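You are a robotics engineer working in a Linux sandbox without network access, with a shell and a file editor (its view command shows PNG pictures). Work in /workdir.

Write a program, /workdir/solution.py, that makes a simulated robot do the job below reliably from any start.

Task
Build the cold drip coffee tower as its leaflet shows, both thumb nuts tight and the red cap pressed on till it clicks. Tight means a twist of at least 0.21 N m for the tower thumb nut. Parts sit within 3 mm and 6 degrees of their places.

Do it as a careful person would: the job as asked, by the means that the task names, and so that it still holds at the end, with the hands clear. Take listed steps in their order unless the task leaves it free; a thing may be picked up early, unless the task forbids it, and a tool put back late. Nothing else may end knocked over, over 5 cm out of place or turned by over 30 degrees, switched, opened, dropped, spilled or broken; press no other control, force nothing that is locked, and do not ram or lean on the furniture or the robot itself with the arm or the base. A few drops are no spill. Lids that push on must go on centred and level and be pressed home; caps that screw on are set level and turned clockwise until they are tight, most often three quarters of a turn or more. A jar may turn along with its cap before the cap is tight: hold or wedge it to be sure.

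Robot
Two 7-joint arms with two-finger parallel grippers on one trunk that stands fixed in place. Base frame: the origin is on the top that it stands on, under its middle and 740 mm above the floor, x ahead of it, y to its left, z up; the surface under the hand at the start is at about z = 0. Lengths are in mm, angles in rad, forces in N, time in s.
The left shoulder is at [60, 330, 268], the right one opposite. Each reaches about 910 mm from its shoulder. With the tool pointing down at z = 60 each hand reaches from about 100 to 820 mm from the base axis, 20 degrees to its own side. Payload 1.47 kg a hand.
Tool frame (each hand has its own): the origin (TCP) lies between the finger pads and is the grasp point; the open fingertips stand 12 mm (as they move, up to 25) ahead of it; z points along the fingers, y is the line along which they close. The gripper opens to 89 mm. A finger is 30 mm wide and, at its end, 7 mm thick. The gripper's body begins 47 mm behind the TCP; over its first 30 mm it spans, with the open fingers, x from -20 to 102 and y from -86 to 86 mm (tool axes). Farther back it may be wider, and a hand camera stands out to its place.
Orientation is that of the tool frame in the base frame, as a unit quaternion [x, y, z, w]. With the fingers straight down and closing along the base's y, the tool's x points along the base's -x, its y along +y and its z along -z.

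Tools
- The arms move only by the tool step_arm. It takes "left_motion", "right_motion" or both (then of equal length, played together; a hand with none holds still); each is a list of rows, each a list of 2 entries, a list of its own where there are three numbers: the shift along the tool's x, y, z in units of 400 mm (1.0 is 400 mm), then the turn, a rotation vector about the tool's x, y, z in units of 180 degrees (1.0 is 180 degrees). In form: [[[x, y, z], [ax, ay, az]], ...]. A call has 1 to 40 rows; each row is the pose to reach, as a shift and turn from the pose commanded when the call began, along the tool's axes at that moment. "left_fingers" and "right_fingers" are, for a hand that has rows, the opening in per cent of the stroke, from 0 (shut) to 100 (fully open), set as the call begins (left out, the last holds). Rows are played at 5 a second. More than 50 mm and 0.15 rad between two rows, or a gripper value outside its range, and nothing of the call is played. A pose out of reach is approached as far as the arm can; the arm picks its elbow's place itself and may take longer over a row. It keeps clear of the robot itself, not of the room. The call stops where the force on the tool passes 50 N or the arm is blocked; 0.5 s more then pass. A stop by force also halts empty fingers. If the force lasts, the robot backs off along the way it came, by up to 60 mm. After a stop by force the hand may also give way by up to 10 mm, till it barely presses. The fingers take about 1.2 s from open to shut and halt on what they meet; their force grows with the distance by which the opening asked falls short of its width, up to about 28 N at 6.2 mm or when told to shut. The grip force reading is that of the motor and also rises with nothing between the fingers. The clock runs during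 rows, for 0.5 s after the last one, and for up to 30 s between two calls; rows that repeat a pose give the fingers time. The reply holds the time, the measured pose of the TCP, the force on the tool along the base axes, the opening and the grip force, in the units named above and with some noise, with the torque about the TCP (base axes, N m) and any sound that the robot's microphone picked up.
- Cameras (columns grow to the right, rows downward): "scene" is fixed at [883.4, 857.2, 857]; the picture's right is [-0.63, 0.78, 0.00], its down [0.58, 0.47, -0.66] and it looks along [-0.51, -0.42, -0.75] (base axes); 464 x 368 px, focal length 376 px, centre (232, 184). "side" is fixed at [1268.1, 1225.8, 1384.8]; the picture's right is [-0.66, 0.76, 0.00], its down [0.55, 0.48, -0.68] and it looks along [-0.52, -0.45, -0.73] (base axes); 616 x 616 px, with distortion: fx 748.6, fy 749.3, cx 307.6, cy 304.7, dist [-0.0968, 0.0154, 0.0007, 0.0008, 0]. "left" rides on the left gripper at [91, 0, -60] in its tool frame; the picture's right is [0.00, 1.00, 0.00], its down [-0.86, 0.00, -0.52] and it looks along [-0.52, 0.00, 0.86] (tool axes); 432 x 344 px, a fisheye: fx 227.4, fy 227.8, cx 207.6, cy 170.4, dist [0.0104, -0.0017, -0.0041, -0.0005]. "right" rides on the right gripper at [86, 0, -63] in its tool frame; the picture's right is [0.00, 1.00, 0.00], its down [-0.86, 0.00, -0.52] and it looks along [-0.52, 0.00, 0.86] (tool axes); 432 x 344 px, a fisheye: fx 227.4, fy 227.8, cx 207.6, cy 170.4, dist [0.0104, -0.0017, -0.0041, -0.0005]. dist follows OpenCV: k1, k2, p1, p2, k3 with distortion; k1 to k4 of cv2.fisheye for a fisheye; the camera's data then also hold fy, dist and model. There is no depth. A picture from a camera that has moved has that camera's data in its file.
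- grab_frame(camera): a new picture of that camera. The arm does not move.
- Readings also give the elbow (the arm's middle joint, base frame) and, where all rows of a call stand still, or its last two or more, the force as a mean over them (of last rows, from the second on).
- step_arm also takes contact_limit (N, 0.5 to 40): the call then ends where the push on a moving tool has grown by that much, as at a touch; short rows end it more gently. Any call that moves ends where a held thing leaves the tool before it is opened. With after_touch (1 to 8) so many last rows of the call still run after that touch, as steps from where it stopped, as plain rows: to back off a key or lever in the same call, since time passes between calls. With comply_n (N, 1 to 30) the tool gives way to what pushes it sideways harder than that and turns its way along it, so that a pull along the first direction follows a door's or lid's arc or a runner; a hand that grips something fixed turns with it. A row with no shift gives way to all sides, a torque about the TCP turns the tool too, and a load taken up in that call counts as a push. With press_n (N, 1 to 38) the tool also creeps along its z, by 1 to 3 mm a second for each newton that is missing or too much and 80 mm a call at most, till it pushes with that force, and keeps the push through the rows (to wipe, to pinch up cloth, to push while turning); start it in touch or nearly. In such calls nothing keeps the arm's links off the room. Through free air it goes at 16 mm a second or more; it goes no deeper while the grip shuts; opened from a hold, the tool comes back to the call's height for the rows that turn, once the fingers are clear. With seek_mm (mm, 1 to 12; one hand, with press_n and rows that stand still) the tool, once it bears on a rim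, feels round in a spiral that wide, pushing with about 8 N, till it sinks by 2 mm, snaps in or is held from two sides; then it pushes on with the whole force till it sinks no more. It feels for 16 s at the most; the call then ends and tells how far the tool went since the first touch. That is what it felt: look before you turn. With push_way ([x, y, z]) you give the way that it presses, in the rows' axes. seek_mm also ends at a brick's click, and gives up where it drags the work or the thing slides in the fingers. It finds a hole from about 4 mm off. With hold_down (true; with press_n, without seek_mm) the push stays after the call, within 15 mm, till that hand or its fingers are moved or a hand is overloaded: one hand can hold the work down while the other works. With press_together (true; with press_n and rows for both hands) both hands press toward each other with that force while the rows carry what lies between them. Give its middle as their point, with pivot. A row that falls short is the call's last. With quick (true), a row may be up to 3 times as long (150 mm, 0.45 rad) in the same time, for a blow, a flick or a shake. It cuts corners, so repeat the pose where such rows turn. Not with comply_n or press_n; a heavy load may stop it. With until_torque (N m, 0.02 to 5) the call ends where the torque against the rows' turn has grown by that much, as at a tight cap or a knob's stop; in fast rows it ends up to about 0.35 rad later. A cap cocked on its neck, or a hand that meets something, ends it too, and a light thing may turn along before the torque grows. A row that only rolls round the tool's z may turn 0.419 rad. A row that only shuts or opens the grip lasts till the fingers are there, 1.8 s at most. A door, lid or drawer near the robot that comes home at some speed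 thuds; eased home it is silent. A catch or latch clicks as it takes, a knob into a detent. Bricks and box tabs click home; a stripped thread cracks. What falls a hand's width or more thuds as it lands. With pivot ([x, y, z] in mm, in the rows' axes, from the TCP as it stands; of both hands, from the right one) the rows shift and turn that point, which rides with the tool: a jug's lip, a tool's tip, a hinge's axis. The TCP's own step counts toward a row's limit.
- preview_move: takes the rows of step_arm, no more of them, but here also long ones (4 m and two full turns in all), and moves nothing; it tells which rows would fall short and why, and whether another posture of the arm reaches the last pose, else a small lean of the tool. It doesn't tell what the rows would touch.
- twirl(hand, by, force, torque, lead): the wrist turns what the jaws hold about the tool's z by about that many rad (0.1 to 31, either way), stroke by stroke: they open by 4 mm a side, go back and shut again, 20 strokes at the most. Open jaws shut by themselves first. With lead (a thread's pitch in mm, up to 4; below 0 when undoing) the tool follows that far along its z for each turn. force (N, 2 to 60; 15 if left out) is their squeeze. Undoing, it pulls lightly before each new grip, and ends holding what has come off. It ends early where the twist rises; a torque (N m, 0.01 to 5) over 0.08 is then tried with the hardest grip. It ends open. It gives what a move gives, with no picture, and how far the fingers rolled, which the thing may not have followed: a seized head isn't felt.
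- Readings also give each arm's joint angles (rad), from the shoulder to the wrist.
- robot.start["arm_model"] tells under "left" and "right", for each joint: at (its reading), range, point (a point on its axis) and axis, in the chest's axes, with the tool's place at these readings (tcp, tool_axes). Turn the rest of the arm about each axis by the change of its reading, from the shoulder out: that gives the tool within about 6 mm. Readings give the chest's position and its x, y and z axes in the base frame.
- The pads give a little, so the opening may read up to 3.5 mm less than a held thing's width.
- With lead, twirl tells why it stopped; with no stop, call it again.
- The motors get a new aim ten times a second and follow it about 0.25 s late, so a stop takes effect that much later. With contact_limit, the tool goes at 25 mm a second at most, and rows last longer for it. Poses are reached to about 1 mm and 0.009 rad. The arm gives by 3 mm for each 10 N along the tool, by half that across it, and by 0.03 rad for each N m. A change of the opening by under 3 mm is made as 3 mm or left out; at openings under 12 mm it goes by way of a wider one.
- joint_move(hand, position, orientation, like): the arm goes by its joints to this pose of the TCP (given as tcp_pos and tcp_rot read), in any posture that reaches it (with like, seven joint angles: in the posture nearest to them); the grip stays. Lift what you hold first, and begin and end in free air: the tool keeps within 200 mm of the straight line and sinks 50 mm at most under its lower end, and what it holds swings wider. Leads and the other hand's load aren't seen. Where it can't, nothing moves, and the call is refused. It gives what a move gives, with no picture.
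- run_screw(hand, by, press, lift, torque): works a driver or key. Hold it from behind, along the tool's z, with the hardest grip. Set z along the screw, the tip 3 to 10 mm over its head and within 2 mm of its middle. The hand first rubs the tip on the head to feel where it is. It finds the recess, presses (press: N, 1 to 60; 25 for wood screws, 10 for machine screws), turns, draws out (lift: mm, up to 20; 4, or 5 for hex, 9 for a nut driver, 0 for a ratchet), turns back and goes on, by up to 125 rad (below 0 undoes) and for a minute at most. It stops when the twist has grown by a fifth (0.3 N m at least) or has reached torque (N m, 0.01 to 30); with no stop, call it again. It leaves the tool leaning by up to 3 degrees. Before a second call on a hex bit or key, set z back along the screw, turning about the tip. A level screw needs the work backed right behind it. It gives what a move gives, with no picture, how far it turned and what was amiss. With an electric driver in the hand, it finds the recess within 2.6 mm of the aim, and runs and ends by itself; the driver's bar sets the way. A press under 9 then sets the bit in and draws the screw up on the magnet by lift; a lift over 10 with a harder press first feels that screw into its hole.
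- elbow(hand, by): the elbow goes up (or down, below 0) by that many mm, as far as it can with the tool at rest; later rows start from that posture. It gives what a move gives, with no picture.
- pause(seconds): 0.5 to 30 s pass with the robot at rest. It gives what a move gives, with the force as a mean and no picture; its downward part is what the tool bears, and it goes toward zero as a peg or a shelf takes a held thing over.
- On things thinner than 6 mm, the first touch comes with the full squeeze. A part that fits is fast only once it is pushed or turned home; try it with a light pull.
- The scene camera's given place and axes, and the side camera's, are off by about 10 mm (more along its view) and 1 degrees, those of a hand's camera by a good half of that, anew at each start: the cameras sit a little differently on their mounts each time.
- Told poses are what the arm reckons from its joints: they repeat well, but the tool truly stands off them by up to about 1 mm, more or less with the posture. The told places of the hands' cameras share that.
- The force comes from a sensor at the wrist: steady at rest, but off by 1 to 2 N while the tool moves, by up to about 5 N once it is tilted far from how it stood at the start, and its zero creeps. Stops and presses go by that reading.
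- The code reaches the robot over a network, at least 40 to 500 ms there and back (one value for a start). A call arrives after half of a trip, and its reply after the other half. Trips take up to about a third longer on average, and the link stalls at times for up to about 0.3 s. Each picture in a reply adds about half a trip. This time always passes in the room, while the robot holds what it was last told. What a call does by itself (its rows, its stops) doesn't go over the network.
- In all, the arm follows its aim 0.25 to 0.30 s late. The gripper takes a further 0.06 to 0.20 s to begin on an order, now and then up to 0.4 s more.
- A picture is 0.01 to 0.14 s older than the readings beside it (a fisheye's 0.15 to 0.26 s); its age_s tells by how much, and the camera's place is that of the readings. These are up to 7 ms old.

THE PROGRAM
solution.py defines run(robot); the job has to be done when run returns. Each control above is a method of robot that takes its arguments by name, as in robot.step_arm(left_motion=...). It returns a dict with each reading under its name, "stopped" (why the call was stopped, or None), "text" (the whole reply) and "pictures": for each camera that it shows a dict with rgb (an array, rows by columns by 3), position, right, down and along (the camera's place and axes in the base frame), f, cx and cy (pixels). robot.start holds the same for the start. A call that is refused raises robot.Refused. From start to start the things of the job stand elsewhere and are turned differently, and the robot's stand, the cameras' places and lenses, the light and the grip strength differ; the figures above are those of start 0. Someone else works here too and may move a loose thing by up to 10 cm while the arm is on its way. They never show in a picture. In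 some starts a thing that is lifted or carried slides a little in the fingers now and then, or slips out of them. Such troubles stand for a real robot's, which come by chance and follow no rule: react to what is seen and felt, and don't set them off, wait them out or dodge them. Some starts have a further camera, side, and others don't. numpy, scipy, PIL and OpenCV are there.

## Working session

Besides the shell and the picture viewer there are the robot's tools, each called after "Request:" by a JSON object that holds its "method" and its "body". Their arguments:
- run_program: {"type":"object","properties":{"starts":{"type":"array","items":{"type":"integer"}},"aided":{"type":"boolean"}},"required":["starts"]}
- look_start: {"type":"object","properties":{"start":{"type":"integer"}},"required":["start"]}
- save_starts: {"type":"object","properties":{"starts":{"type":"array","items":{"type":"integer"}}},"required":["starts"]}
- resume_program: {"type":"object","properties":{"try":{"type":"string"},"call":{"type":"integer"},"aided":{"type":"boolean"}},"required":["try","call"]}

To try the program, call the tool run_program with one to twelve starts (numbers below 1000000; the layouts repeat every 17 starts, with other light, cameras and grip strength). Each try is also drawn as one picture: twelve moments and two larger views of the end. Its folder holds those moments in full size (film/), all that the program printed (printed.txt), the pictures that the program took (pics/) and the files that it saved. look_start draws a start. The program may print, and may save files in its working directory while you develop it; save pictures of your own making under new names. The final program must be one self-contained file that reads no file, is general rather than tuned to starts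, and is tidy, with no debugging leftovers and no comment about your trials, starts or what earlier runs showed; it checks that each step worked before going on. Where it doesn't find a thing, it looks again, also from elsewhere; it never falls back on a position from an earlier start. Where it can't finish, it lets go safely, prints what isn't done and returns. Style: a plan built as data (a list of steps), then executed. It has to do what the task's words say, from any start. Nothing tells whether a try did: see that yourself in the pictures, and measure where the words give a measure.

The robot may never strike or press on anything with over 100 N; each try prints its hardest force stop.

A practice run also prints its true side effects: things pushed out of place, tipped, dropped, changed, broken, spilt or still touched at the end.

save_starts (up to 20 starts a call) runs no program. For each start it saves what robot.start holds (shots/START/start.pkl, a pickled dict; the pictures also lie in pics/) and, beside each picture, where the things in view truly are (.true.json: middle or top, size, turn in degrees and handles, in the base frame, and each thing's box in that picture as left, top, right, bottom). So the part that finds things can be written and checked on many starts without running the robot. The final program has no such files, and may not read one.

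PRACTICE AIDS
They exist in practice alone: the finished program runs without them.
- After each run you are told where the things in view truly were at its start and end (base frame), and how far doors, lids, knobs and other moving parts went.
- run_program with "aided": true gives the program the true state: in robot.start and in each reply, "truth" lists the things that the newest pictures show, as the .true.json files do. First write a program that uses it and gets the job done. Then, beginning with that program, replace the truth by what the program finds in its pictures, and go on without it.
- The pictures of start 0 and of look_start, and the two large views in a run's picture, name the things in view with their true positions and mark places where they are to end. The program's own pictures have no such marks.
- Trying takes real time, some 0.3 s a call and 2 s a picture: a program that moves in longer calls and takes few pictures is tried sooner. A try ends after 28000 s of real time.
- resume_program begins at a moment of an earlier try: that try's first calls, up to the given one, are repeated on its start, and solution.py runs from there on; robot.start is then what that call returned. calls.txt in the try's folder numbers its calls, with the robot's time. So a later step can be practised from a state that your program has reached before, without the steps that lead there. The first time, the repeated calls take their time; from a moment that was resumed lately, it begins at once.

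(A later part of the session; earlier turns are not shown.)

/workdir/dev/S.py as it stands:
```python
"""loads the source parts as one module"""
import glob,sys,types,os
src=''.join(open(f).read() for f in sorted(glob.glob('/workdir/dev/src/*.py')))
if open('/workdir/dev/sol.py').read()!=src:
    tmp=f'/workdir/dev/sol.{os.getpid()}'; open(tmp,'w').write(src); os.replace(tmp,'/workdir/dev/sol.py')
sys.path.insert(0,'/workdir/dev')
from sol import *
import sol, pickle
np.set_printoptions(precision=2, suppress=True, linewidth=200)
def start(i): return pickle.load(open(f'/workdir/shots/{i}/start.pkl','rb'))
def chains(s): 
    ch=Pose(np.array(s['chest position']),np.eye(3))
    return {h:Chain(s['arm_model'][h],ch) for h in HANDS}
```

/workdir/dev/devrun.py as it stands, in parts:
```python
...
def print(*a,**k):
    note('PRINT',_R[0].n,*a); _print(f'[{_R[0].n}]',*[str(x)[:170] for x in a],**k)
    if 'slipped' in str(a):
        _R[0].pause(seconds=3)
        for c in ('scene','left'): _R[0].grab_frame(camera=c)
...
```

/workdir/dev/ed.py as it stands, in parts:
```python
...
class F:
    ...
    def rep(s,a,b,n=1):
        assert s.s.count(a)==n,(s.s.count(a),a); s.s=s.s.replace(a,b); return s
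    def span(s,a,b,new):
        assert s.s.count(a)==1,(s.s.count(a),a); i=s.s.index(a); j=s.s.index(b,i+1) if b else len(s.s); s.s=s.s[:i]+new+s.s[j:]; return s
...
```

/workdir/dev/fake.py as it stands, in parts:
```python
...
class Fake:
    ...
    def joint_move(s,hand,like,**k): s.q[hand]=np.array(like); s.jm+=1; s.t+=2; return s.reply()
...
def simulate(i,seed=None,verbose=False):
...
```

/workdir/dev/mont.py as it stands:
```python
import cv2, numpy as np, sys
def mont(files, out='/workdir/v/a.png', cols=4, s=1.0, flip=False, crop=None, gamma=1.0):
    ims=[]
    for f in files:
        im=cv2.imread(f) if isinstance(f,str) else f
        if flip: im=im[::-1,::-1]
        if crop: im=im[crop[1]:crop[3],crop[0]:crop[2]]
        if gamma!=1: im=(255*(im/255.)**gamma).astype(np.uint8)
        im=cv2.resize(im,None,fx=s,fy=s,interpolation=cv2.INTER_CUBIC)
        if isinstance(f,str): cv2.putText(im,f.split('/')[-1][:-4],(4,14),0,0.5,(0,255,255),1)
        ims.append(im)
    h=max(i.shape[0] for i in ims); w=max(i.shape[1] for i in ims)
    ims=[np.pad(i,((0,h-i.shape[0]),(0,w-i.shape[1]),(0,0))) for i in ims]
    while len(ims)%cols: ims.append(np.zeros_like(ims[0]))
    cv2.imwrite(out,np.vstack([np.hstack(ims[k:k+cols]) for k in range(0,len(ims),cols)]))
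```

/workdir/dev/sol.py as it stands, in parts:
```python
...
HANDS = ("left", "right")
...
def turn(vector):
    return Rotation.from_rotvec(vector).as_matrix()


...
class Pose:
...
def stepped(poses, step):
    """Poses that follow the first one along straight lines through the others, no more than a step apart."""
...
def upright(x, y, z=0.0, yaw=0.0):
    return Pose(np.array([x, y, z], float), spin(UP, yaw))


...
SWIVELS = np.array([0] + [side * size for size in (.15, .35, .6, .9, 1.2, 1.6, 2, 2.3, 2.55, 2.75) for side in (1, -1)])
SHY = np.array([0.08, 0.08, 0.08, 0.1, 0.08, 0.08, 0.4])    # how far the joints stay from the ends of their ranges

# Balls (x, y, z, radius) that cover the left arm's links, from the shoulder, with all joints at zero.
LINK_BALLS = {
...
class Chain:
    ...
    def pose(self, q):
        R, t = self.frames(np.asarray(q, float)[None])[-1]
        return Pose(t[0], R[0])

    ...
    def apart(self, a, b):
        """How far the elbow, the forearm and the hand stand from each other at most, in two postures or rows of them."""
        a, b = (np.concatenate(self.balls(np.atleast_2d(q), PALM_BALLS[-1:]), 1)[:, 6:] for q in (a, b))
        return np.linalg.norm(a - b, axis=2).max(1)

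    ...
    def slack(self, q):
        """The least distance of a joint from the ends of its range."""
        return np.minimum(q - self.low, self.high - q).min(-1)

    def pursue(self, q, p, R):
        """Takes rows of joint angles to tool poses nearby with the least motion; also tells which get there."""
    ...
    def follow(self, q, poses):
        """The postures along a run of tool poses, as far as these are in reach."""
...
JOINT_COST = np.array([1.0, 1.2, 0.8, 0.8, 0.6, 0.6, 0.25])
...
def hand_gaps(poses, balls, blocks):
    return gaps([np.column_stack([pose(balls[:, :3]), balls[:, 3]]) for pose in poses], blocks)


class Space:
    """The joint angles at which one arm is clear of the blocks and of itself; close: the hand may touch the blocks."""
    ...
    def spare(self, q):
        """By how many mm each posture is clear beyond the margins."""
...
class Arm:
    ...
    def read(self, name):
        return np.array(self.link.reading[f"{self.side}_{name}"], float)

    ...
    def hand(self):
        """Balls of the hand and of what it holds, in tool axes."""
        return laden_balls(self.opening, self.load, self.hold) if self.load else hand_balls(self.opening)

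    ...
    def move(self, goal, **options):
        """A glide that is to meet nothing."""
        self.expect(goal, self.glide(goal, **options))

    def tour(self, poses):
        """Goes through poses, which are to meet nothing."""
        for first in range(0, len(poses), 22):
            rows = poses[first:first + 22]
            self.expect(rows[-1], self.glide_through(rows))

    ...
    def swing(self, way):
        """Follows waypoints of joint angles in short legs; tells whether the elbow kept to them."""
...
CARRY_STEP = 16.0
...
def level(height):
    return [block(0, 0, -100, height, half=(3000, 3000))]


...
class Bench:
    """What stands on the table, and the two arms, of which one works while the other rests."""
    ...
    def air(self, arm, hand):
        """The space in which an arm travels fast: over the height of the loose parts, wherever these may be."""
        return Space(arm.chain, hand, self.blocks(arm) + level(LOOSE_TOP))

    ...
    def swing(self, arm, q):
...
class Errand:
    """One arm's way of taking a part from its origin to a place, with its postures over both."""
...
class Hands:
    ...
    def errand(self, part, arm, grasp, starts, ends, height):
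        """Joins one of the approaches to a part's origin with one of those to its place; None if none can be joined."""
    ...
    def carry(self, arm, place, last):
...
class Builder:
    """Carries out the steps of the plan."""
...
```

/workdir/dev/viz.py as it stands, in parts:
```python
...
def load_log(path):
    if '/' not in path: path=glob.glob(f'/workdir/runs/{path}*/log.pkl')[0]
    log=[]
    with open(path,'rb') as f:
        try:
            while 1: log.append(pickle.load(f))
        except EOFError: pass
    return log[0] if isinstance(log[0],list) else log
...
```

```bash
cd /workdir/dev; cat > jm.py <<'E'
from viz import *
rows=[]
for p in sorted(glob.glob('/workdir/runs/02[36]_start*/log.pkl')):
    log=load_log(p); last=None
    for k,(n,kw,r) in enumerate(log):
        if n=='joint_move' and 'refused' not in r:
            h=kw['hand']; got=np.array(r[h+'_joint angles']); like=np.array(kw['like'])
            rows.append((abs(like[1]),np.abs(got-like).max(),abs(got[0]-like[0]),p[14:26],k))
a=np.array([r[:3] for r in rows])
for lo,hi in zip([0,.02,.05,.08,.12,.2,.4],[.02,.05,.08,.12,.2,.4,3]):
    m=(a[:,0]>=lo)&(a[:,0]<hi); print(lo,hi,m.sum(),np.round(np.percentile(a[m,1],[50,90,99,100]),3) if m.any() else '')
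print([(round(r[0],2),round(r[1],2),*r[3:]) for r in rows if r[1]>0.15 and r[0]>0.03])
E
python jm.py; cat fake.py; cat par.sh
```

```text
0 0.02 67 [0.22 0.61 0.91 0.92]
0.02 0.05 50 [0.1  0.32 0.68 0.77]
0.05 0.08 60 [0.04 0.2  0.27 0.28]
0.08 0.12 68 [0.03 0.09 0.14 0.14]
0.12 0.2 122 [0.03 0.07 0.11 0.13]
0.2 0.4 441 [0.02 0.05 0.1  0.16]
0.4 3 709 [0.02 0.06 0.15 3.05]
[(np.float64(0.06), np.float64(0.23), '023_start136', 33), (np.float64(1.09), np.float64(0.56), '023_start138', 323), (np.float64(1.13), np.float64(0.59), '023_start138', 338), (np.float64(1.09), np.float64(0.86), '023_start138', 340), (np.float64(0.05), np.float64(0.21), '023_start138', 442), (np.float64(1.03), np.float64(0.29), '023_start142', 99), (np.float64(0.35), np.float64(0.16), '023_start142', 286), (np.float64(0.05), np.float64(0.26), '023_start142', 480), (np.float64(0.63), np.float64(0.55), '023_start143', 166), (np.float64(0.05), np.float64(0.16), '023_start143', 645), (np.float64(0.03), np.float64(0.25), '023_start144', 33), (np.float64(0.04), np.float64(0.16), '023_start144', 310), (np.float64(0.03), np.float64(0.18), '023_start144', 461), (np.float64(0.03), np.float64(0.32), '023_start146', 318), (np.float64(0.05), np.float64(0.2), '023_start146', 432), (np.float64(0.04), np.float64(0.32), '023_start146', 481), (np.float64(0.04), np.float64(0.22), '023_start149', 87), (np.float64(0.05), np.float64(0.28), '023_start149', 439), (np.float64(0.03), np.float64(0.22), '023_start150', 33), (np.float64(0.05), np.float64(0.19), '023_start150', 391), (np.float64(1.51), np.float64(0.19), '023_start150', 562), (np.float64(0.06), np.float64(0.25), '023_start152', 249), (np.float64(0.05), np.float64(0.21), '023_start152', 367), (np.float64(0.07), np.float64(0.21), '023_start152', 370), (np.float64(0.71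), np.float64(3.05), '023_start152', 420), (np.float64(0.73), np.float64(0.15), '023_start152', 534), (np.float64(0.08), np.float64(0.16), '026_start105', 152), (np.float64(0.03), np.float64(0.32), '026_start112', 324)]
"""kinematic stand-in for the robot: checks planning on the recorded layouts"""
from S import *
import time
class Refused(Exception): pass
class Fake:
    Refused=Refused
    def __init__(s,i):
        s.start=start(i); s.ch=chains(s.start); s.q={h:np.array(s.start[h+'_joint angles']) for h in HANDS}; s.open={h:88.8 for h in HANDS}; s.t=0; s.worst=(99,''); s.jm=0; s.n=0; s.tight=False
    def reply(s,stopped=None,text=''):
        r={'stopped':stopped,'text':text,'time_s':s.t}; s.n+=1
        for h in HANDS:
            p=s.ch[h].pose(s.q[h]); r|={h+'_tcp_pos':p.p,h+'_tcp_rot':Rotation.from_matrix(p.R).as_quat(),h+'_joint angles':s.q[h],h+'_opening':s.open[h],h+'_contact_force':np.zeros(3),h+'_gripper_force':0,h+'_moment':np.zeros(3)}
        return r
    def step_arm(s,**k):
        h=[h for h in HANDS if h+'_motion' in k][0]; p0=s.ch[h].pose(s.q[h]); rows=k[h+'_motion']; assert len(rows)<=40; assert np.linalg.norm(np.diff([[0,0,0]]+[r[0] for r in rows],axis=0),axis=1).max()*400<50
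        Q=s.ch[h].follow(s.q[h],[p0@Pose(400*np.array(a),turn(np.pi*np.array(b))) for a,b in rows]); s.t+=.2*len(rows)+.8
        if len(Q)<len(rows) or s.ch[h].slack(Q).min()<-.06:
            a,b=rows[-1]; Q,_=s.ch[h].solve(p0@Pose(400*np.array(a),turn(np.pi*np.array(b)))); s.odd=getattr(s,'odd',0)+1
            if not len(Q): return s.reply('out of reach')
            Q=Q[[np.argmin(np.abs(Q-s.q[h]).sum(1))]]
        s.q[h]=Q[-1]
        if h+'_fingers' in k: s.open[h]=max(k[h+'_fingers']*.888,s.width if k[h+'_fingers']==0 else 0)
        if 'until_torque' in k: s.strokes+=1; s.tight=s.strokes>3
        r=s.reply(); r['heard']='snap'*(s.open[h]==0); r[h+'_moment']=np.array([0,0,.3*(s.tight and 'until_torque' in k)]); return r
    def joint_move(s,hand,like,**k): s.q[hand]=np.array(like); s.jm+=1; s.t+=2; return s.reply()
    def pause(s,seconds): s.t+=seconds; return s.reply()
    def twirl(s,**k): s.t+=150; return s.reply('the twist at the wrist rose')
def world(i,seed=None):
    d=pickle.load(open(f'/workdir/dev/lay/{i}.pkl','rb')); T=[Thing(k,upright(*p[:2],0,y)) for k,p,y in d['things']]
    return d['table'],Thing('leaflet',upright(*d['leaflet'][0][:2],0,d['leaflet'][1])),T
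def simulate(i,seed=None,verbose=False):
    F=Fake(i); b=Builder(F); B=b.bench; (cx,cy,w,h,a),leaf,T=world(i); notes=[]
    for arm in B.arms[::-1]:
        arm.look=lambda:None; assert len(b.scout.look_round(arm,SURVEY_SPOTS[arm.side],420,4))==4; arm.rest=arm.q
    B.top=block(cx,cy,0,0,half=(w,h),yaw=a); B.room=[block(*upright(cx,cy,0,a)([0,h+1000-WALL_TRIM,0])[:2],0,2000,half=(3000,1000),yaw=a)]; B.furniture=[leaf]
    B.tower=[t for t in T if t.kind=='base']; B.loose=[t for t in T if t.kind!='base']
    if seed is not None:
        R=np.random.default_rng(seed)
        for t in B.tower+B.loose:
            for _ in range(200):
                old=t.pose; t.pose=upright(*(old.p[:2]+R.normal(size=2)*(20 if t.kind=='base' else 40)),0,R.uniform(-3.2,3.2)); bl=thing_balls(t); P=np.column_stack([t.pose(bl[:,:3]),bl[:,3]])
                if gaps([P],[x for u in B.things if u is not t for x in thing_blocks(u)])[0]>22 and (B.floor_space(P[:,:3]*[1,1,0])-P[:,3]).min()>(25 if t.kind!='base' else 40): break
                t.pose=old
    for arm in B.arms[::-1]: B.park(arm)
    B.missing=[]
    H=b.hands; sol.fit=lambda *a,**k:[]; b.scout.measure=lambda *a:None; H.confirm=lambda *a:None; b.scout.follow_tower=lambda v:1; H.sight_load=lambda *a:1
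    b.inspect=lambda arm,part,lows=0:(1,part.pose if part.kind!='nut' or not F.tight else upright(*part.pose.p[:2],196))
    H.lower=lambda arm,goal,level:(arm.move(goal),0)[1]
    take=H.take; carry=H.carry
    def tk(part,e): F.width=e.grasp.width; g=e.grasp.tool; notes.append(f"{'f'*int(e.above[5]<0)}{e.arm.side[0].upper()}{'' if abs(g.R[2,0])<.01 else f'{g.R[2,0]:+.1f}'}"); return take(part,e)
    def cr(arm,*a):
        n=F.jm; carry(arm,*a)
        if F.jm>n: notes[-1]+=f's{F.jm-n}'
        if arm.q[5]<0: notes[-1]+='f'
    rr=B.roll_room; B.roll_room=lambda *a:(notes.append(f'{rr(*a):.1f}'),rr(*a))[1]
    H.take=tk; H.carry=cr; out=[]; t0=time.time()
    for st in PLAN:
        notes.clear(); F.width=30*(st.action=='tighten'); F.strokes=0; F.tight=False
        try: getattr(b,st.action)(st); out.append(st.kind[:3]+':'+'>'.join(notes) if notes else st.action[:3])
        except Trouble as e:
            out.append(f'[[{st}: {e}]]')
            for arm in B.arms: arm.load=None; F.q[arm.side]=arm.rest; B.link.call('pause',seconds=0); arm.aim=arm.tool
            if st.action=='set':
                p=[p for p in B.loose if p.kind==st.kind][0]; B.loose.remove(p); p.pose=H.place_of(st); B.tower.append(p)
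    print(i,seed,B.base.pose.p[:2].round(),' '.join(out),f'| sim {F.t:.0f}s {F.n} calls odd {getattr(F,"odd",0)} cpu {time.time()-t0:.0f}s',flush=True)
if __name__=='__main__':
    for a in sys.argv[1:]:
        a=int(a); simulate(a%17,a if a>16 else None)
#!/bin/bash
# par.sh script args... : splits the args over two processes
export OMP_NUM_THREADS=1 OPENBLAS_NUM_THREADS=1 OPENCV_FOR_THREADS_NUM=1
s=$1; shift; a=("$@"); [ ${#a[@]} = 0 ] && a=($(seq 0 16)); h=$(( (${#a[@]}+1)/2 ))
python $s ${a[@]:0:h} > /tmp/o1.txt 2>&1 &
[ ${#a[@]} -gt 1 ] && python $s ${a[@]:h} > /tmp/o2.txt 2>&1 || : ; wait; cat /tmp/o1.txt; [ ${#a[@]} -gt 1 ] && cat /tmp/o2.txt
```

```bash
cd /workdir/dev; cat S.py; cat > dev_post.py <<'E'
from viz import *
rows=[]
for p in sorted(glob.glob('/workdir/runs/02[356]_start*/log.pkl')):
    log=load_log(p); last=log[0][2]; ch=chains(last)
    for k,(n,kw,r) in enumerate(log):
        if n=='step_arm' and 'refused' not in r:
            h=[h for h in HANDS if h+'_motion' in kw][0]; m=kw[h+'_motion']
            if np.linalg.norm(m[-1][0])*400>60 and not r['stopped']:
                q=np.array(last[h+'_joint angles']); p0=ch[h].pose(q)
                Q=ch[h].follow(q,stepped([p0]+[p0@Pose(400*np.array(a),turn(np.pi*np.array(b))) for a,b in m],16))
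                got=np.array(r[h+'_joint angles'])
                rows.append((ch[h].apart(Q[-1],got)[0],np.linalg.norm(m[-1][0])*400,np.abs(Q[:,1]).min(),ch[h].slack(Q).min(),np.abs(Q[:,5]).min(),p[14:26],k))
        if 'left_tcp_pos' in r: last=r
a=np.array([r[:3] for r in rows]); print(len(a),np.percentile(a[:,0],[50,90,97,99,100]))
for r in sorted(rows,reverse=True)[:25]: print(np.round(r[:5],2).tolist(),r[5:])
E
python dev_post.py
```

```text
"""loads the source parts as one module"""
import glob,sys,types,os
src=''.join(open(f).read() for f in sorted(glob.glob('/workdir/dev/src/*.py')))
if open('/workdir/dev/sol.py').read()!=src:
    tmp=f'/workdir/dev/sol.{os.getpid()}'; open(tmp,'w').write(src); os.replace(tmp,'/workdir/dev/sol.py')
sys.path.insert(0,'/workdir/dev')
from sol import *
import sol, pickle
np.set_printoptions(precision=2, suppress=True, linewidth=200)
def start(i): return pickle.load(open(f'/workdir/shots/{i}/start.pkl','rb'))
def chains(s): 
    ch=Pose(np.array(s['chest position']),np.eye(3))
    return {h:Chain(s['arm_model'][h],ch) for h in HANDS}
503 [ 1.81  5.14  9.95 18.33 37.82]
[37.82, 250.27, 0.22, 0.06, 0.8] ('023_start149', 423)
[24.77, 198.04, 0.22, 0.08, 0.94] ('023_start152', 298)
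[22.38, 100.38, 0.44, 0.13, 0.66] ('023_start136', 210)
[19.05, 254.27, 0.49, 0.08, 0.66] ('026_start112', 89)
[18.78, 97.37, 0.45, 0.12, 0.67] ('025_start153', 107)
[18.38, 248.05, 0.29, 0.15, 0.87] ('023_start152', 77)
[16.1, 254.1, 0.48, 0.09, 0.66] ('023_start146', 100)
[15.81, 125.15, 0.8, 0.09, 1.28] ('023_start146', 164)
[13.36, 292.24, 0.02, 0.41, 0.4] ('023_start152', 490)
[12.51, 254.06, 0.02, 0.5, 0.73] ('025_start153', 63)
[12.09, 163.3, 0.19, 0.36, 0.75] ('023_start138', 175)
[11.86, 162.09, 0.03, 0.46, 0.61] ('023_start143', 653)
[11.67, 265.0, 0.43, 0.31, 0.83] ('023_start152', 387)
[11.06, 238.73, 0.01, 0.29, 0.59] ('023_start150', 167)
[10.72, 140.19, 0.1, 0.66, 0.99] ('023_start149', 119)
[9.96, 264.06, 0.29, 0.14, 1.01] ('023_start150', 53)
[9.85, 243.13, 0.02, 0.5, 0.56] ('023_start142', 423)
[9.6, 212.76, 0.45, 0.39, 0.76] ('026_start105', 49)
[9.28, 68.95, 0.46, 0.2, 1.27] ('026_start112', 95)
[9.23, 181.16, 0.13, 0.5, 0.71] ('025_start153', 42)
[8.85, 160.7, 0.62, 0.15, 1.06] ('023_start142', 154)
[8.69, 155.52, 0.18, 0.56, 0.83] ('023_start136', 73)
[8.3, 247.08, 0.0, 0.55, 0.72] ('023_start136', 186)
[7.5, 208.58, 0.16, 0.65, 0.91] ('023_start136', 435)
[7.47, 327.74, 0.04, 0.27, 0.81] ('023_start152', 268)
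```

```bash
cd /workdir/dev; cat ed.py; python - <<'E'
from ed import F
with F('00_head') as f:
    f.rep('''SHY = np.array([0.08, 0.08, 0.08, 0.1, 0.08, 0.08, 0.4])    # how far the joints stay from the ends of their ranges
''','''SHY = np.array([0.08, 0.08, 0.08, 0.1, 0.08, 0.08, 0.4])    # how far the joints stay from the ends of their ranges
PLUMB = 0.09    # with the second joint nearer to zero, the first and the third cannot be steered apart
''') if 'SHY = ' in open('src/00_head.py').read() else None
E
grep -n "SHY = " src/*.py
```

```text
"""tiny edit helpers"""
class F:
    def __init__(s,name): s.p=f'/workdir/dev/src/{name}.py'; s.s=open(s.p).read()
    def rep(s,a,b,n=1):
        assert s.s.count(a)==n,(s.s.count(a),a); s.s=s.s.replace(a,b); return s
    def span(s,a,b,new):
        assert s.s.count(a)==1,(s.s.count(a),a); i=s.s.index(a); j=s.s.index(b,i+1) if b else len(s.s); s.s=s.s[:i]+new+s.s[j:]; return s
    def __enter__(s): return s
    def __exit__(s,t,*a):
        if t is None: open(s.p,'w').write(s.s)
src/10_kin.py:5:SHY = np.array([0.08, 0.08, 0.08, 0.1, 0.08, 0.08, 0.4])    # how far the joints stay from the ends of their ranges
```

```bash
cd /workdir/dev; python - <<'E'
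from ed import F
with F('10_kin') as f:
    f.rep('''# how far the joints stay from the ends of their ranges
''','''# how far the joints stay from the ends of their ranges
PLUMB = 0.09    # with the second joint nearer to zero than this, the first and the third cannot be steered apart
''')
    f.rep("& (self.slack(q) > 0)\n        return q[fine]","& (self.slack(q) > 0) & (np.abs(q[:, 1]) > PLUMB)\n        return q[fine]")
with F('40_space') as f:
    f.rep("return way if len(way) > count and steps.max() < 0.6 else None","return way if len(way) > count and steps.max() < 0.6 and np.abs(way)[:, 1].min() > PLUMB else None")
with F('50_arm') as f:
    f.rep('''tells whether the elbow kept to them."""''','''tells whether the arm kept to them."""''')
    f.rep('''                    return False
        return True
''','''                    return False
        return not way or abs(self.q[0] - way[-1][0]) < 0.35
''')
with F('55_bench') as f:
    f.rep('''level(0), True, leeway)
''','''level(0), close=True)
        space.leeway = max(leeway, 1 - space.spare(first)[0])
''')
with F('40_space') as f:
    f.rep("close=False, leeway=5.0):","close=False):")
    f.rep("self.blocks, self.leeway = np.array(blocks), leeway","self.blocks, self.leeway = np.array(blocks), LEEWAY")
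    f.rep("TRAVEL_MARGIN = 18.0\n","TRAVEL_MARGIN = 18.0\nLEEWAY = 5.0\n")
with F('55_bench') as f:
    f.rep("hand, part, leeway=5.0):","hand, part, leeway=LEEWAY):")
with F('70_build') as f:
    f.rep('''    place: Pose
    hover: np.ndarray
''','''    place: Pose
    aloft: np.ndarray
    hover: np.ndarray
''')
    f.rep('''"""Joins one of the approaches to a part's origin with one of those to its place; None if none can be joined."""''',
          '''"""Joins an approach to a part's origin with one to its place, by a lane unless the part is in hand; or None."""''')
    f.rep('''        for _ in range(6):
            i, j = np.unravel_index''','''        for last_chance in [False] * 5 + [True]:
            i, j = np.unravel_index''')
    f.rep('''            if len(hover) and self.bench.haul(arm, start.bottom, hover[-1], height + 4, hand, part):
                return Errand(arm, grasp, start.goal @ hold, start.top, end.goal @ hold, hover[-1])
''','''            if len(hover) and (arm.load and last_chance or self.bench.haul(arm, start.bottom, hover[-1], height + 4, hand, part)):
                return Errand(arm, grasp, start.goal @ hold, start.top, end.goal @ hold, end.top, hover[-1])
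''')
    f.rep("        self.carry(arm, errand.place, errand.hover)\n\n","        self.carry(arm, errand)\n\n")
    f.rep("                self.carry(arm, errand.place, errand.hover)\n","                self.carry(arm, errand)\n")
    f.span("    def carry(self","    def set_down",'''    def carry(self, arm, errand):
        """Takes the held part to just over its place: low and along a lane if there is one, else through free air."""
        hover = arm.chain.pose(errand.hover)
        drop = (hover @ arm.hold).p[2] - errand.place.p[2] + 4
        for leeway in (LEEWAY, LEEWAY, 2 * LEEWAY):
            haul = self.bench.haul(arm, arm.q, errand.hover, drop, arm.hand(), arm.load, leeway)
            if haul:
                before, swivel, after = haul
                arm.tour(before)
                if arm.swing(swivel):
                    return arm.tour(after)
        self.bench.swing(arm, errand.aloft)
        arm.move(hover, step=CARRY_STEP)

''')
E
python - <<'E'
s=open('/workdir/dev/fake.py').read()
s=s.replace("def joint_move(s,hand,like,**k): s.q[hand]=np.array(like); s.jm+=1","""def joint_move(s,hand,like,**k):
        like=np.array(like)
        if abs(like[1])<.05:
            d=(like[0]-s.q[hand][0])*(1-abs(like[1])/.05); q,ok=s.ch[hand].pursue((like+[-d,0,d,0,0,0,0])[None],*vars(s.ch[hand].pose(like)).values()); like=q[0]
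        s.q[hand]=like; s.jm+=1""")
open('/workdir/dev/fake.py','w').write(s)
E
grep -n "carry" fake2.py probe_nut.py; time ./par.sh fake.py
```

```text
0 None [332. 394.] car:L she:L cup:L sie:L spr:L sle:L sle:Ls3 she:fLs5f nut:fLf nut:1.4>1.4 nut:Ls3 nut:1.4>1.4 jar:L val:Ls5 lid:Ls5 cap:L pre | sim 658s 331 calls odd 0 cpu 48s
1 None [350. 310.] car:fLf she:L cup:L sie:L spr:L sle:L sle:L she:L nut:L-0.5 nut:1.4>1.4 nut:L nut:1.4>1.4 jar:L val:L lid:L cap:L pre | sim 597s 297 calls odd 0 cpu 52s
2 None [303. 314.] car:L she:L cup:Ls7 sie:L-0.7>L spr:Ls5 sle:fLs4f sle:fLf she:L nut:Ls11 nut:1.4>1.4 nut:Ls11 nut:1.4>1.4 jar:Ls8 val:Ls1 lid:Ls5 cap:Ls4 pre | sim 747s 375 calls odd 0 cpu 45s
3 None [272. 326.] car:fLf she:fLf cup:Ls5 sie:Ls8 spr:Ls7 sle:Ls4 sle:Ls5 she:Ls6 nut:Ls7 nut:1.4>0.2 nut:L nut:0.8>1.2 jar:Ls4 val:L+0.2s2 lid:Ls3 cap:Ls5 pre | sim 759s 380 calls odd 0 cpu 40s
4 None [263. 292.] car:fLs4f she:Ls3 cup:L sie:Ls3 spr:Ls11 sle:L sle:L+0.2 she:Ls9 nut:L nut:1.4>1.4 nut:Ls8 [[tighten the nut on the other post: the wrist has no room to turn]] jar:L val:Ls3 lid:Ls6 cap:Ls7 pre | sim 710s 357 calls odd 0 cpu 46s
5 None [313. 115.] car:Ls4 she:L cup:L sie:R spr:L sle:L sle:R she:L nut:fLf nut:1.4>1.4 nut:R nut:1.4>1.4 jar:L val:L lid:fL-0.2s4f cap:L pre | sim 672s 337 calls odd 0 cpu 47s
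6 None [267. 394.] car:fLs3f she:L cup:L sie:Ls3 spr:fLf sle:fLf sle:Ls9 she:L-0.5>L nut:Ls10 nut:1.4>0.0 nut:L nut:1.4>1.4 jar:Ls3 val:Ls5 lid:Ls5 cap:Ls7 pre | sim 777s 392 calls odd 0 cpu 62s
7 None [531. 228.] car:fL+0.5f she:L cup:L sie:L spr:fLf sle:L sle:L she:R>L nut:L nut:1.4>1.4 nut:L nut:1.4>1.4 jar:L val:L lid:Ls1 cap:L pre | sim 685s 341 calls odd 0 cpu 65s
8 None [285. 299.] car:fLf she:Ls3 cup:fLf sie:fLf spr:fLs2f sle:Ls1 sle:L she:Ls3 nut:fLf nut:1.4>1.4 nut:L nut:1.4>1.4 jar:Ls8 val:L+0.2 lid:L+0.2s4 cap:L pre | sim 673s 340 calls odd 0 cpu 61s
9 None [274. 402.] car:L she:L cup:L sie:Ls7 spr:L sle:fLf sle:L+0.2s9 she:Ls2 nut:L nut:1.4>1.4 nut:fLf nut:0.6>1.0 jar:Ls5 val:Ls2 lid:L cap:Ls6 pre | sim 692s 349 calls odd 0 cpu 59s
10 None [195.   2.] car:R she:fLs5f cup:R sie:fRf spr:R sle:L sle:L she:L nut:L nut:1.4>1.4 nut:R nut:1.4>1.4 jar:R val:R lid:fLf cap:L pre | sim 707s 352 calls odd 0 cpu 53s
11 None [281. 324.] car:fLf she:fLf cup:Ls5 sie:L spr:Ls8 sle:Ls4 sle:Ls3 she:Ls4 nut:Ls3 nut:1.4>0.8 nut:R [[tighten the nut on the other post: the wrist has no room to turn]] jar:Ls4 val:Ls4 lid:Ls3 cap:Ls5 pre | sim 683s 346 calls odd 0 cpu 39s
12 None [240. 285.] car:fLs3f she:L+0.2s5>L cup:L sie:Ls8 spr:L sle:R sle:fLs4f she:L nut:R nut:1.4>1.4 nut:L nut:0.8>0.6 jar:L val:L lid:fLf cap:L pre | sim 767s 381 calls odd 0 cpu 45s
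13 None [406. 297.] car:L she:L cup:Ls5 sie:L spr:L sle:L sle:L she:L nut:Ls5 nut:1.4>1.4 nut:L nut:1.4>1.4 jar:fLs2f val:Ls5 lid:L cap:L pre | sim 631s 316 calls odd 0 cpu 35s
14 None [286. 296.] car:fLf she:L cup:Ls6 sie:R spr:Ls5 sle:L+0.2 sle:L she:Ls6 nut:fLf nut:1.4>1.2 nut:L nut:1.4>1.4 jar:Ls1 val:L+0.2 lid:L cap:Ls7 pre | sim 691s 347 calls odd 0 cpu 68s
15 None [291. 283.] car:fLs3f she:fLs2f cup:Ls3 sie:Ls4 spr:L sle:fLf sle:L she:fLf nut:fLf nut:1.4>1.4 nut:L nut:1.4>1.4 jar:L val:Ls6 lid:Ls6 cap:Ls3 pre | sim 690s 347 calls odd 0 cpu 58s
16 None [244. 301.] car:fLs3f she:fLf cup:fLs3f sie:R spr:fLs4f sle:L sle:R she:fLs2f nut:fLf nut:1.4>0.8 nut:Ls4 nut:0.2>1.4 jar:fLf val:L-0.2s4 lid:L+0.2s2 cap:L+0.2 pre | sim 793s 402 calls odd 0 cpu 101s
real	7m49.718s
user	15m6.581s
sys	0m16.434s
```

```bash
cd /workdir/dev; cat > dbg_roll.py <<'E'
from fake import *
import fake
_rr=Bench.roll_room
def rr(self,arm,goal,part,side):
    poses = [goal @ upright(0, 0, 0, side * angle) for angle in np.arange(8) * 0.2]
    hand, blocks = arm.hand(), self.blocks(arm, [part])
    sp=Space(arm.chain, hand, blocks, close=True); Q=arm.chain.follow(arm.q,poses)
    r=_rr(self,arm,goal,part,side)
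    if r<0.7 and not getattr(rr,'s',0)==(id(part),side): print(arm.side,side,r,'q',arm.q,'spare',sp.spare(Q),'slack',arm.chain.slack(Q),'gaps',hand_gaps(poses,hand,blocks))
    rr.s=(id(part),side)
    return r
Bench.roll_room=rr
_go=Builder.go_over
def go(self,part,grasp,opening,roll=0):
    ap=self.bench.approaches
    def ap2(*a):
        w=ap(*a); 
        if w and roll: b=min(w, key=lambda way: way.cost + 0.1 * np.abs(way.top - a[0].q) @ JOINT_COST); print('planned',a[0].side,len(w),b.cost,b.top,b.bottom)
        return w
    self.bench.approaches=ap2; r=_go(self,part,grasp,opening,roll); del self.bench.approaches; return r
Builder.go_over=go
for a in sys.argv[1:]: simulate(int(a))
E
./par.sh dbg_roll.py 4 11
```

```text
planned left 367 1.3496692383611784 [ 0.63 -0.84 -0.44  2.54 -0.33  1.4   0.8 ] [ 0.62 -0.83 -0.48  2.65 -0.36  1.28  0.81]
planned left 10 2.1665232992712955 [ 1.19 -1.37 -0.36  2.72 -0.36  1.76  0.68] [ 1.16 -1.43 -0.42  2.84 -0.42  1.7   0.67]
left -1 0.6000000000000001 q [ 1.16 -1.43 -0.42  2.84 -0.42  1.7   0.67] spare [  3.    12.55  13.34  -2.36 -17.14 -30.94 -43.76 -55.58] slack [0.22 0.21 0.21 0.2  0.2  0.19 0.19 0.19] gaps [ 6.29  6.47  8.13 10.45 10.45 10.14  7.81  6.36]
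left 1 0.0 q [ 1.16 -1.43 -0.42  2.84 -0.42  1.7   0.67] spare [  3.    -9.11 -24.93 -40.03 -51.25 -59.55 -64.08 -49.22] slack [0.22 0.22 0.23 0.23 0.24 0.25 0.26 0.26] gaps [6.29 6.29 6.29 6.29 6.29 6.29 6.29 6.29]
4 None [263. 292.] car:fLs4f she:Ls3 cup:L sie:Ls3 spr:Ls11 sle:L sle:L+0.2 she:Ls9 nut:L nut:1.4>1.4 nut:Ls8 [[tighten the nut on the other post: the wrist has no room to turn]] jar:L val:Ls3 lid:Ls6 cap:Ls7 pre | sim 710s 357 calls odd 0 cpu 64s
planned left 302 1.1457448951900957 [-0.44 -0.74  0.21  2.54  0.14  1.33  0.5 ] [-0.43 -0.73  0.22  2.65  0.16  1.21  0.5 ]
planned right 9 2.121537463796879 [ 1.29  0.56  0.    1.16 -0.    1.42  0.47] [ 1.29  0.56  0.    1.28 -0.    1.31  0.47]
right -1 0.0 q [ 1.29  0.56  0.    1.28 -0.    1.3   0.47] spare [15.32 15.32 15.32 15.32 15.32 15.32 15.33 15.33] slack [1.23 1.23 1.23 1.23 1.23 1.23 1.23 1.23] gaps [  4.13  -7.29 -16.29 -21.32 -21.12 -15.75  -6.51  -0.25]
right 1 0.2 q [ 1.29  0.56  0.    1.28 -0.    1.3   0.47] spare [15.32 15.32 15.32 15.33 15.33 15.34 15.34 15.35] slack [1.23 1.23 1.23 1.23 1.23 1.23 1.04 0.85] gaps [ 4.13  3.06 -2.58 -5.97 -6.67 -4.58  0.01  6.29]
11 None [281. 324.] car:fLf she:fLf cup:Ls5 sie:L spr:Ls8 sle:Ls4 sle:Ls3 she:Ls4 nut:Ls3 nut:1.4>0.8 nut:R [[tighten the nut on the other post: the wrist has no room to turn]] jar:Ls4 val:Ls4 lid:Ls3 cap:Ls5 pre | sim 683s 346 calls odd 0 cpu 45s
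```

```bash
cd /workdir/dev; cat > dev_roll.py <<'E'
from viz import *
for p in sorted(glob.glob('/workdir/runs/02[56]_start*/log.pkl')):
    log=load_log(p); last=log[0][2]; ch=chains(last); c=0
    for k,(n,kw,r) in enumerate(log):
        if n=='step_arm' and 'refused' not in r:
            h=[h for h in HANDS if h+'_motion' in kw][0]; m=kw[h+'_motion']
            if abs(m[-1][1][2])*np.pi>0.7 and np.linalg.norm(m[-1][0])*400<5 and not r['stopped']:
                q=np.array(last[h+'_joint angles']); p0=ch[h].pose(q)
                Q=ch[h].follow(q,[p0@Pose(400*np.array(a),turn(np.pi*np.array(b))) for a,b in m])
                got=np.array(r[h+'_joint angles']); c+=1
                if c%9<2: print(p[14:26],k,h,'q',q,'real d',got-q,'model d',Q[-1]-q)
        if 'left_tcp_pos' in r: last=r
E
python dev_roll.py;  python lg.py 026_start112 446 506 | cut -c1-200 | tail -22
```

```text
025_start153 165 left q [-0.01 -0.6   0.01  2.58  0.01  1.16 -1.18] real d [-0.31 -0.02  0.27 -0.    0.17  0.02  1.25] model d [-0.3  -0.02  0.26 -0.    0.17  0.02  1.25]
025_start153 177 left q [ 0.31 -0.62 -0.27  2.58 -0.17  1.17 -2.42] real d [-0.63 -0.    0.54 -0.    0.34  0.    2.48] model d [-0.61 -0.    0.53 -0.    0.33  0.    2.49]
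025_start153 179 left q [-0.32 -0.62  0.27  2.58  0.17  1.17  0.05] real d [ 0.62  0.   -0.53  0.   -0.34 -0.01 -2.48] model d [ 0.61  0.   -0.53  0.   -0.33 -0.01 -2.49]
025_start153 191 left q [-0.3  -0.62  0.27  2.58  0.17  1.17  0.07] real d [ 0.6   0.   -0.52  0.   -0.33 -0.01 -2.5 ] model d [ 0.61  0.   -0.53  0.   -0.33 -0.   -2.49]
025_start153 192 left q [ 0.3  -0.62 -0.25  2.58 -0.16  1.17 -2.43] real d [-0.61 -0.    0.53 -0.    0.33  0.01  2.5 ] model d [-0.61 -0.01  0.53 -0.    0.33  0.    2.49]
026_start112 351 left q [ 0.99 -0.25  0.03  2.31  0.01  1.09  0.91] real d [-0.19 -0.01  0.18  0.    0.05 -0.    1.35] model d [-0.15 -0.    0.14 -0.    0.04  0.    1.37]
026_start112 363 left q [ 1.13 -0.25 -0.1   2.31 -0.03  1.09 -0.46] real d [-0.32 -0.01  0.3   0.    0.09 -0.01  2.72] model d [-0.31 -0.    0.29  0.    0.08  0.    2.73]
026_start112 365 left q [ 0.81 -0.26  0.19  2.31  0.06  1.08  2.25] real d [ 0.31  0.01 -0.29 -0.   -0.09 -0.   -2.73] model d [ 0.31  0.   -0.29  0.   -0.08 -0.   -2.73]
026_start112 377 left q [ 0.76 -0.26  0.24  2.31  0.07  1.08  2.25] real d [ 0.31  0.01 -0.28 -0.   -0.09  0.   -2.73] model d [ 0.32  0.01 -0.3   0.   -0.09 -0.   -2.73]
026_start112 378 left q [ 1.07 -0.25 -0.04  2.31 -0.01  1.08 -0.48] real d [-0.31 -0.01  0.29  0.    0.09  0.    2.74] model d [-0.31 -0.01  0.29 -0.    0.08  0.    2.73]
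026_start112 390 left q [ 1.09 -0.25 -0.06  2.31 -0.02  1.08 -0.48] real d [-0.32 -0.01  0.29 -0.    0.09  0.01  2.73] model d [-0.31 -0.01  0.29 -0.    0.08  0.    2.73]
026_start112 453 right q [ 1.31 -0.42  0.06  2.45  0.03  1.1   1.2 ] real d [ 0.24  0.   -0.21 -0.   -0.1   0.01 -1.32] model d [ 0.24 -0.   -0.22 -0.   -0.1   0.   -1.31]
026_start112 465 right q [ 1.04 -0.44  0.3   2.45  0.14  1.11  2.51] real d [ 0.47  0.02 -0.42 -0.   -0.2  -0.01 -2.63] model d [ 0.48  0.02 -0.44  0.   -0.2  -0.01 -2.62]
026_start112 467 right q [ 1.51 -0.42 -0.12  2.45 -0.05  1.1  -0.12] real d [-0.47 -0.02  0.42 -0.    0.19  0.01  2.63] model d [-0.48 -0.02  0.43 -0.    0.2   0.01  2.62]
026_start112 479 right q [ 1.52 -0.42 -0.13  2.45 -0.06  1.1  -0.12] real d [-0.46 -0.01  0.41  0.    0.19  0.01  2.63] model d [-0.48 -0.02  0.43 -0.    0.2   0.01  2.62]
026_start112 480 right q [ 1.06 -0.43  0.28  2.45  0.13  1.11  2.52] real d [ 0.46  0.02 -0.42  0.   -0.2  -0.01 -2.63] model d [ 0.48  0.01 -0.43  0.   -0.2  -0.01 -2.63]
026_start112 492 right q [ 1.03 -0.44  0.31  2.45  0.15  1.11  2.5 ] real d [ 0.48  0.02 -0.43  0.   -0.21 -0.01 -2.62] model d [ 0.48  0.02 -0.43  0.   -0.2  -0.01 -2.62]
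485 930s step_ r 8x [0.  0.  0.6] until_torque=0.1 | [126.0, 10.4, 224.7] F [-2.9, -0.7, 0.7] o 30.1   
486 934s step_ r 10x [0. 0. 0.] fingers=43.2 | [126.9, 10.3, 224.8] F [0.2, -0.8, 0.4] o 38.8   
487 936s step_ r 3x [ 0.   0.  -0.6] fingers=0.0 | [126.0, 10.7, 225.4] F [-2.5, -0.7, 1.3] o 29.1   
488 940s step_ r 19x [0.  0.  0.6] until_torque=0.1 | [126.1, 10.3, 224.9] F [-2.8, -1.0, 0.5] o 29.1   
489 943s step_ r 10x [0. 0. 0.] fingers=43.2 | [127.1, 10.2, 225.6] F [0.2, -0.6, 0.5] o 38.4   
490 945s step_ r 3x [ 0.   0.  -0.6] fingers=0.0 | [125.9, 10.5, 225.7] F [-2.9, -0.7, 1.1] o 29.4   
491 949s step_ r 19x [0.  0.  0.6] until_torque=0.1 | [126.0, 10.5, 225.2] F [-2.5, -0.9, 1.2] o 29.4   
492 952s step_ r 10x [0. 0. 0.] fingers=43.2 | [126.9, 10.6, 224.8] F [-0.1, -0.6, 0.6] o 38.8   
493 954s step_ r 3x [ 0.   0.  -0.6] fingers=0.0 | [125.7, 10.7, 224.9] F [-2.5, -0.1, 0.5] o 30.1   
494 956s step_ r 19x [0.  0.  0.6] until_torque=0.1 | [125.9, 10.8, 224.6] F [-0.3, -1.1, 0.9] o 30.1 stopped in row 9 (right hand): the torque grew by the amount asked  
495 957s step_ r 1x [0. 0. 0.] | [125.9, 10.8, 224.6] F [0.4, -1.0, 1.4] o 30.1   
496 958s step_ r 1x [0. 0. 0.] | [125.9, 10.7, 224.6] F [1.2, -0.4, 0.8] o 30.1   
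497 959s step_ r 1x [0. 0. 0.] | [125.8, 10.7, 224.6] F [0.4, -1.0, 0.9] o 30.1   
498 960s step_ r 1x [0. 0. 0.] | [125.8, 10.7, 224.6] F [0.5, -1.0, 0.8] o 30.1   
499 961s step_ r 1x [0. 0. 0.] | [125.8, 10.7, 224.6] F [0.1, -0.6, 1.0] o 30.1   
500 962s step_ r 1x [0. 0. 0.] | [125.9, 10.7, 224.5] F [0.4, -0.7, 0.8] o 29.4   
501 962s step_ r 1x [0. 0. 0.] | [125.8, 10.7, 224.5] F [0.4, -0.7, 0.5] o 29.4   
502 963s step_ r 1x [0. 0. 0.] | [125.9, 10.7, 224.5] F [0.5, -0.8, 0.8] o 29.1   
503 964s step_ r 1x [0. 0. 0.] | [125.6, 10.7, 224.5] F [-0.1, -0.9, 1.1] o 28.8   
504 966s step_ r 3x [0. 0. 0.] fingers=45.0 | [125.6, 10.7, 224.5] F [0.3, -0.7, 0.7] o 40.3   
505 968s step_ r 6x [  1.1   0.4 -25. ] | [127.6, 10.1, 249.7] F [0.4, -0.8, 0.4] o 40.3   
506 pic right
```

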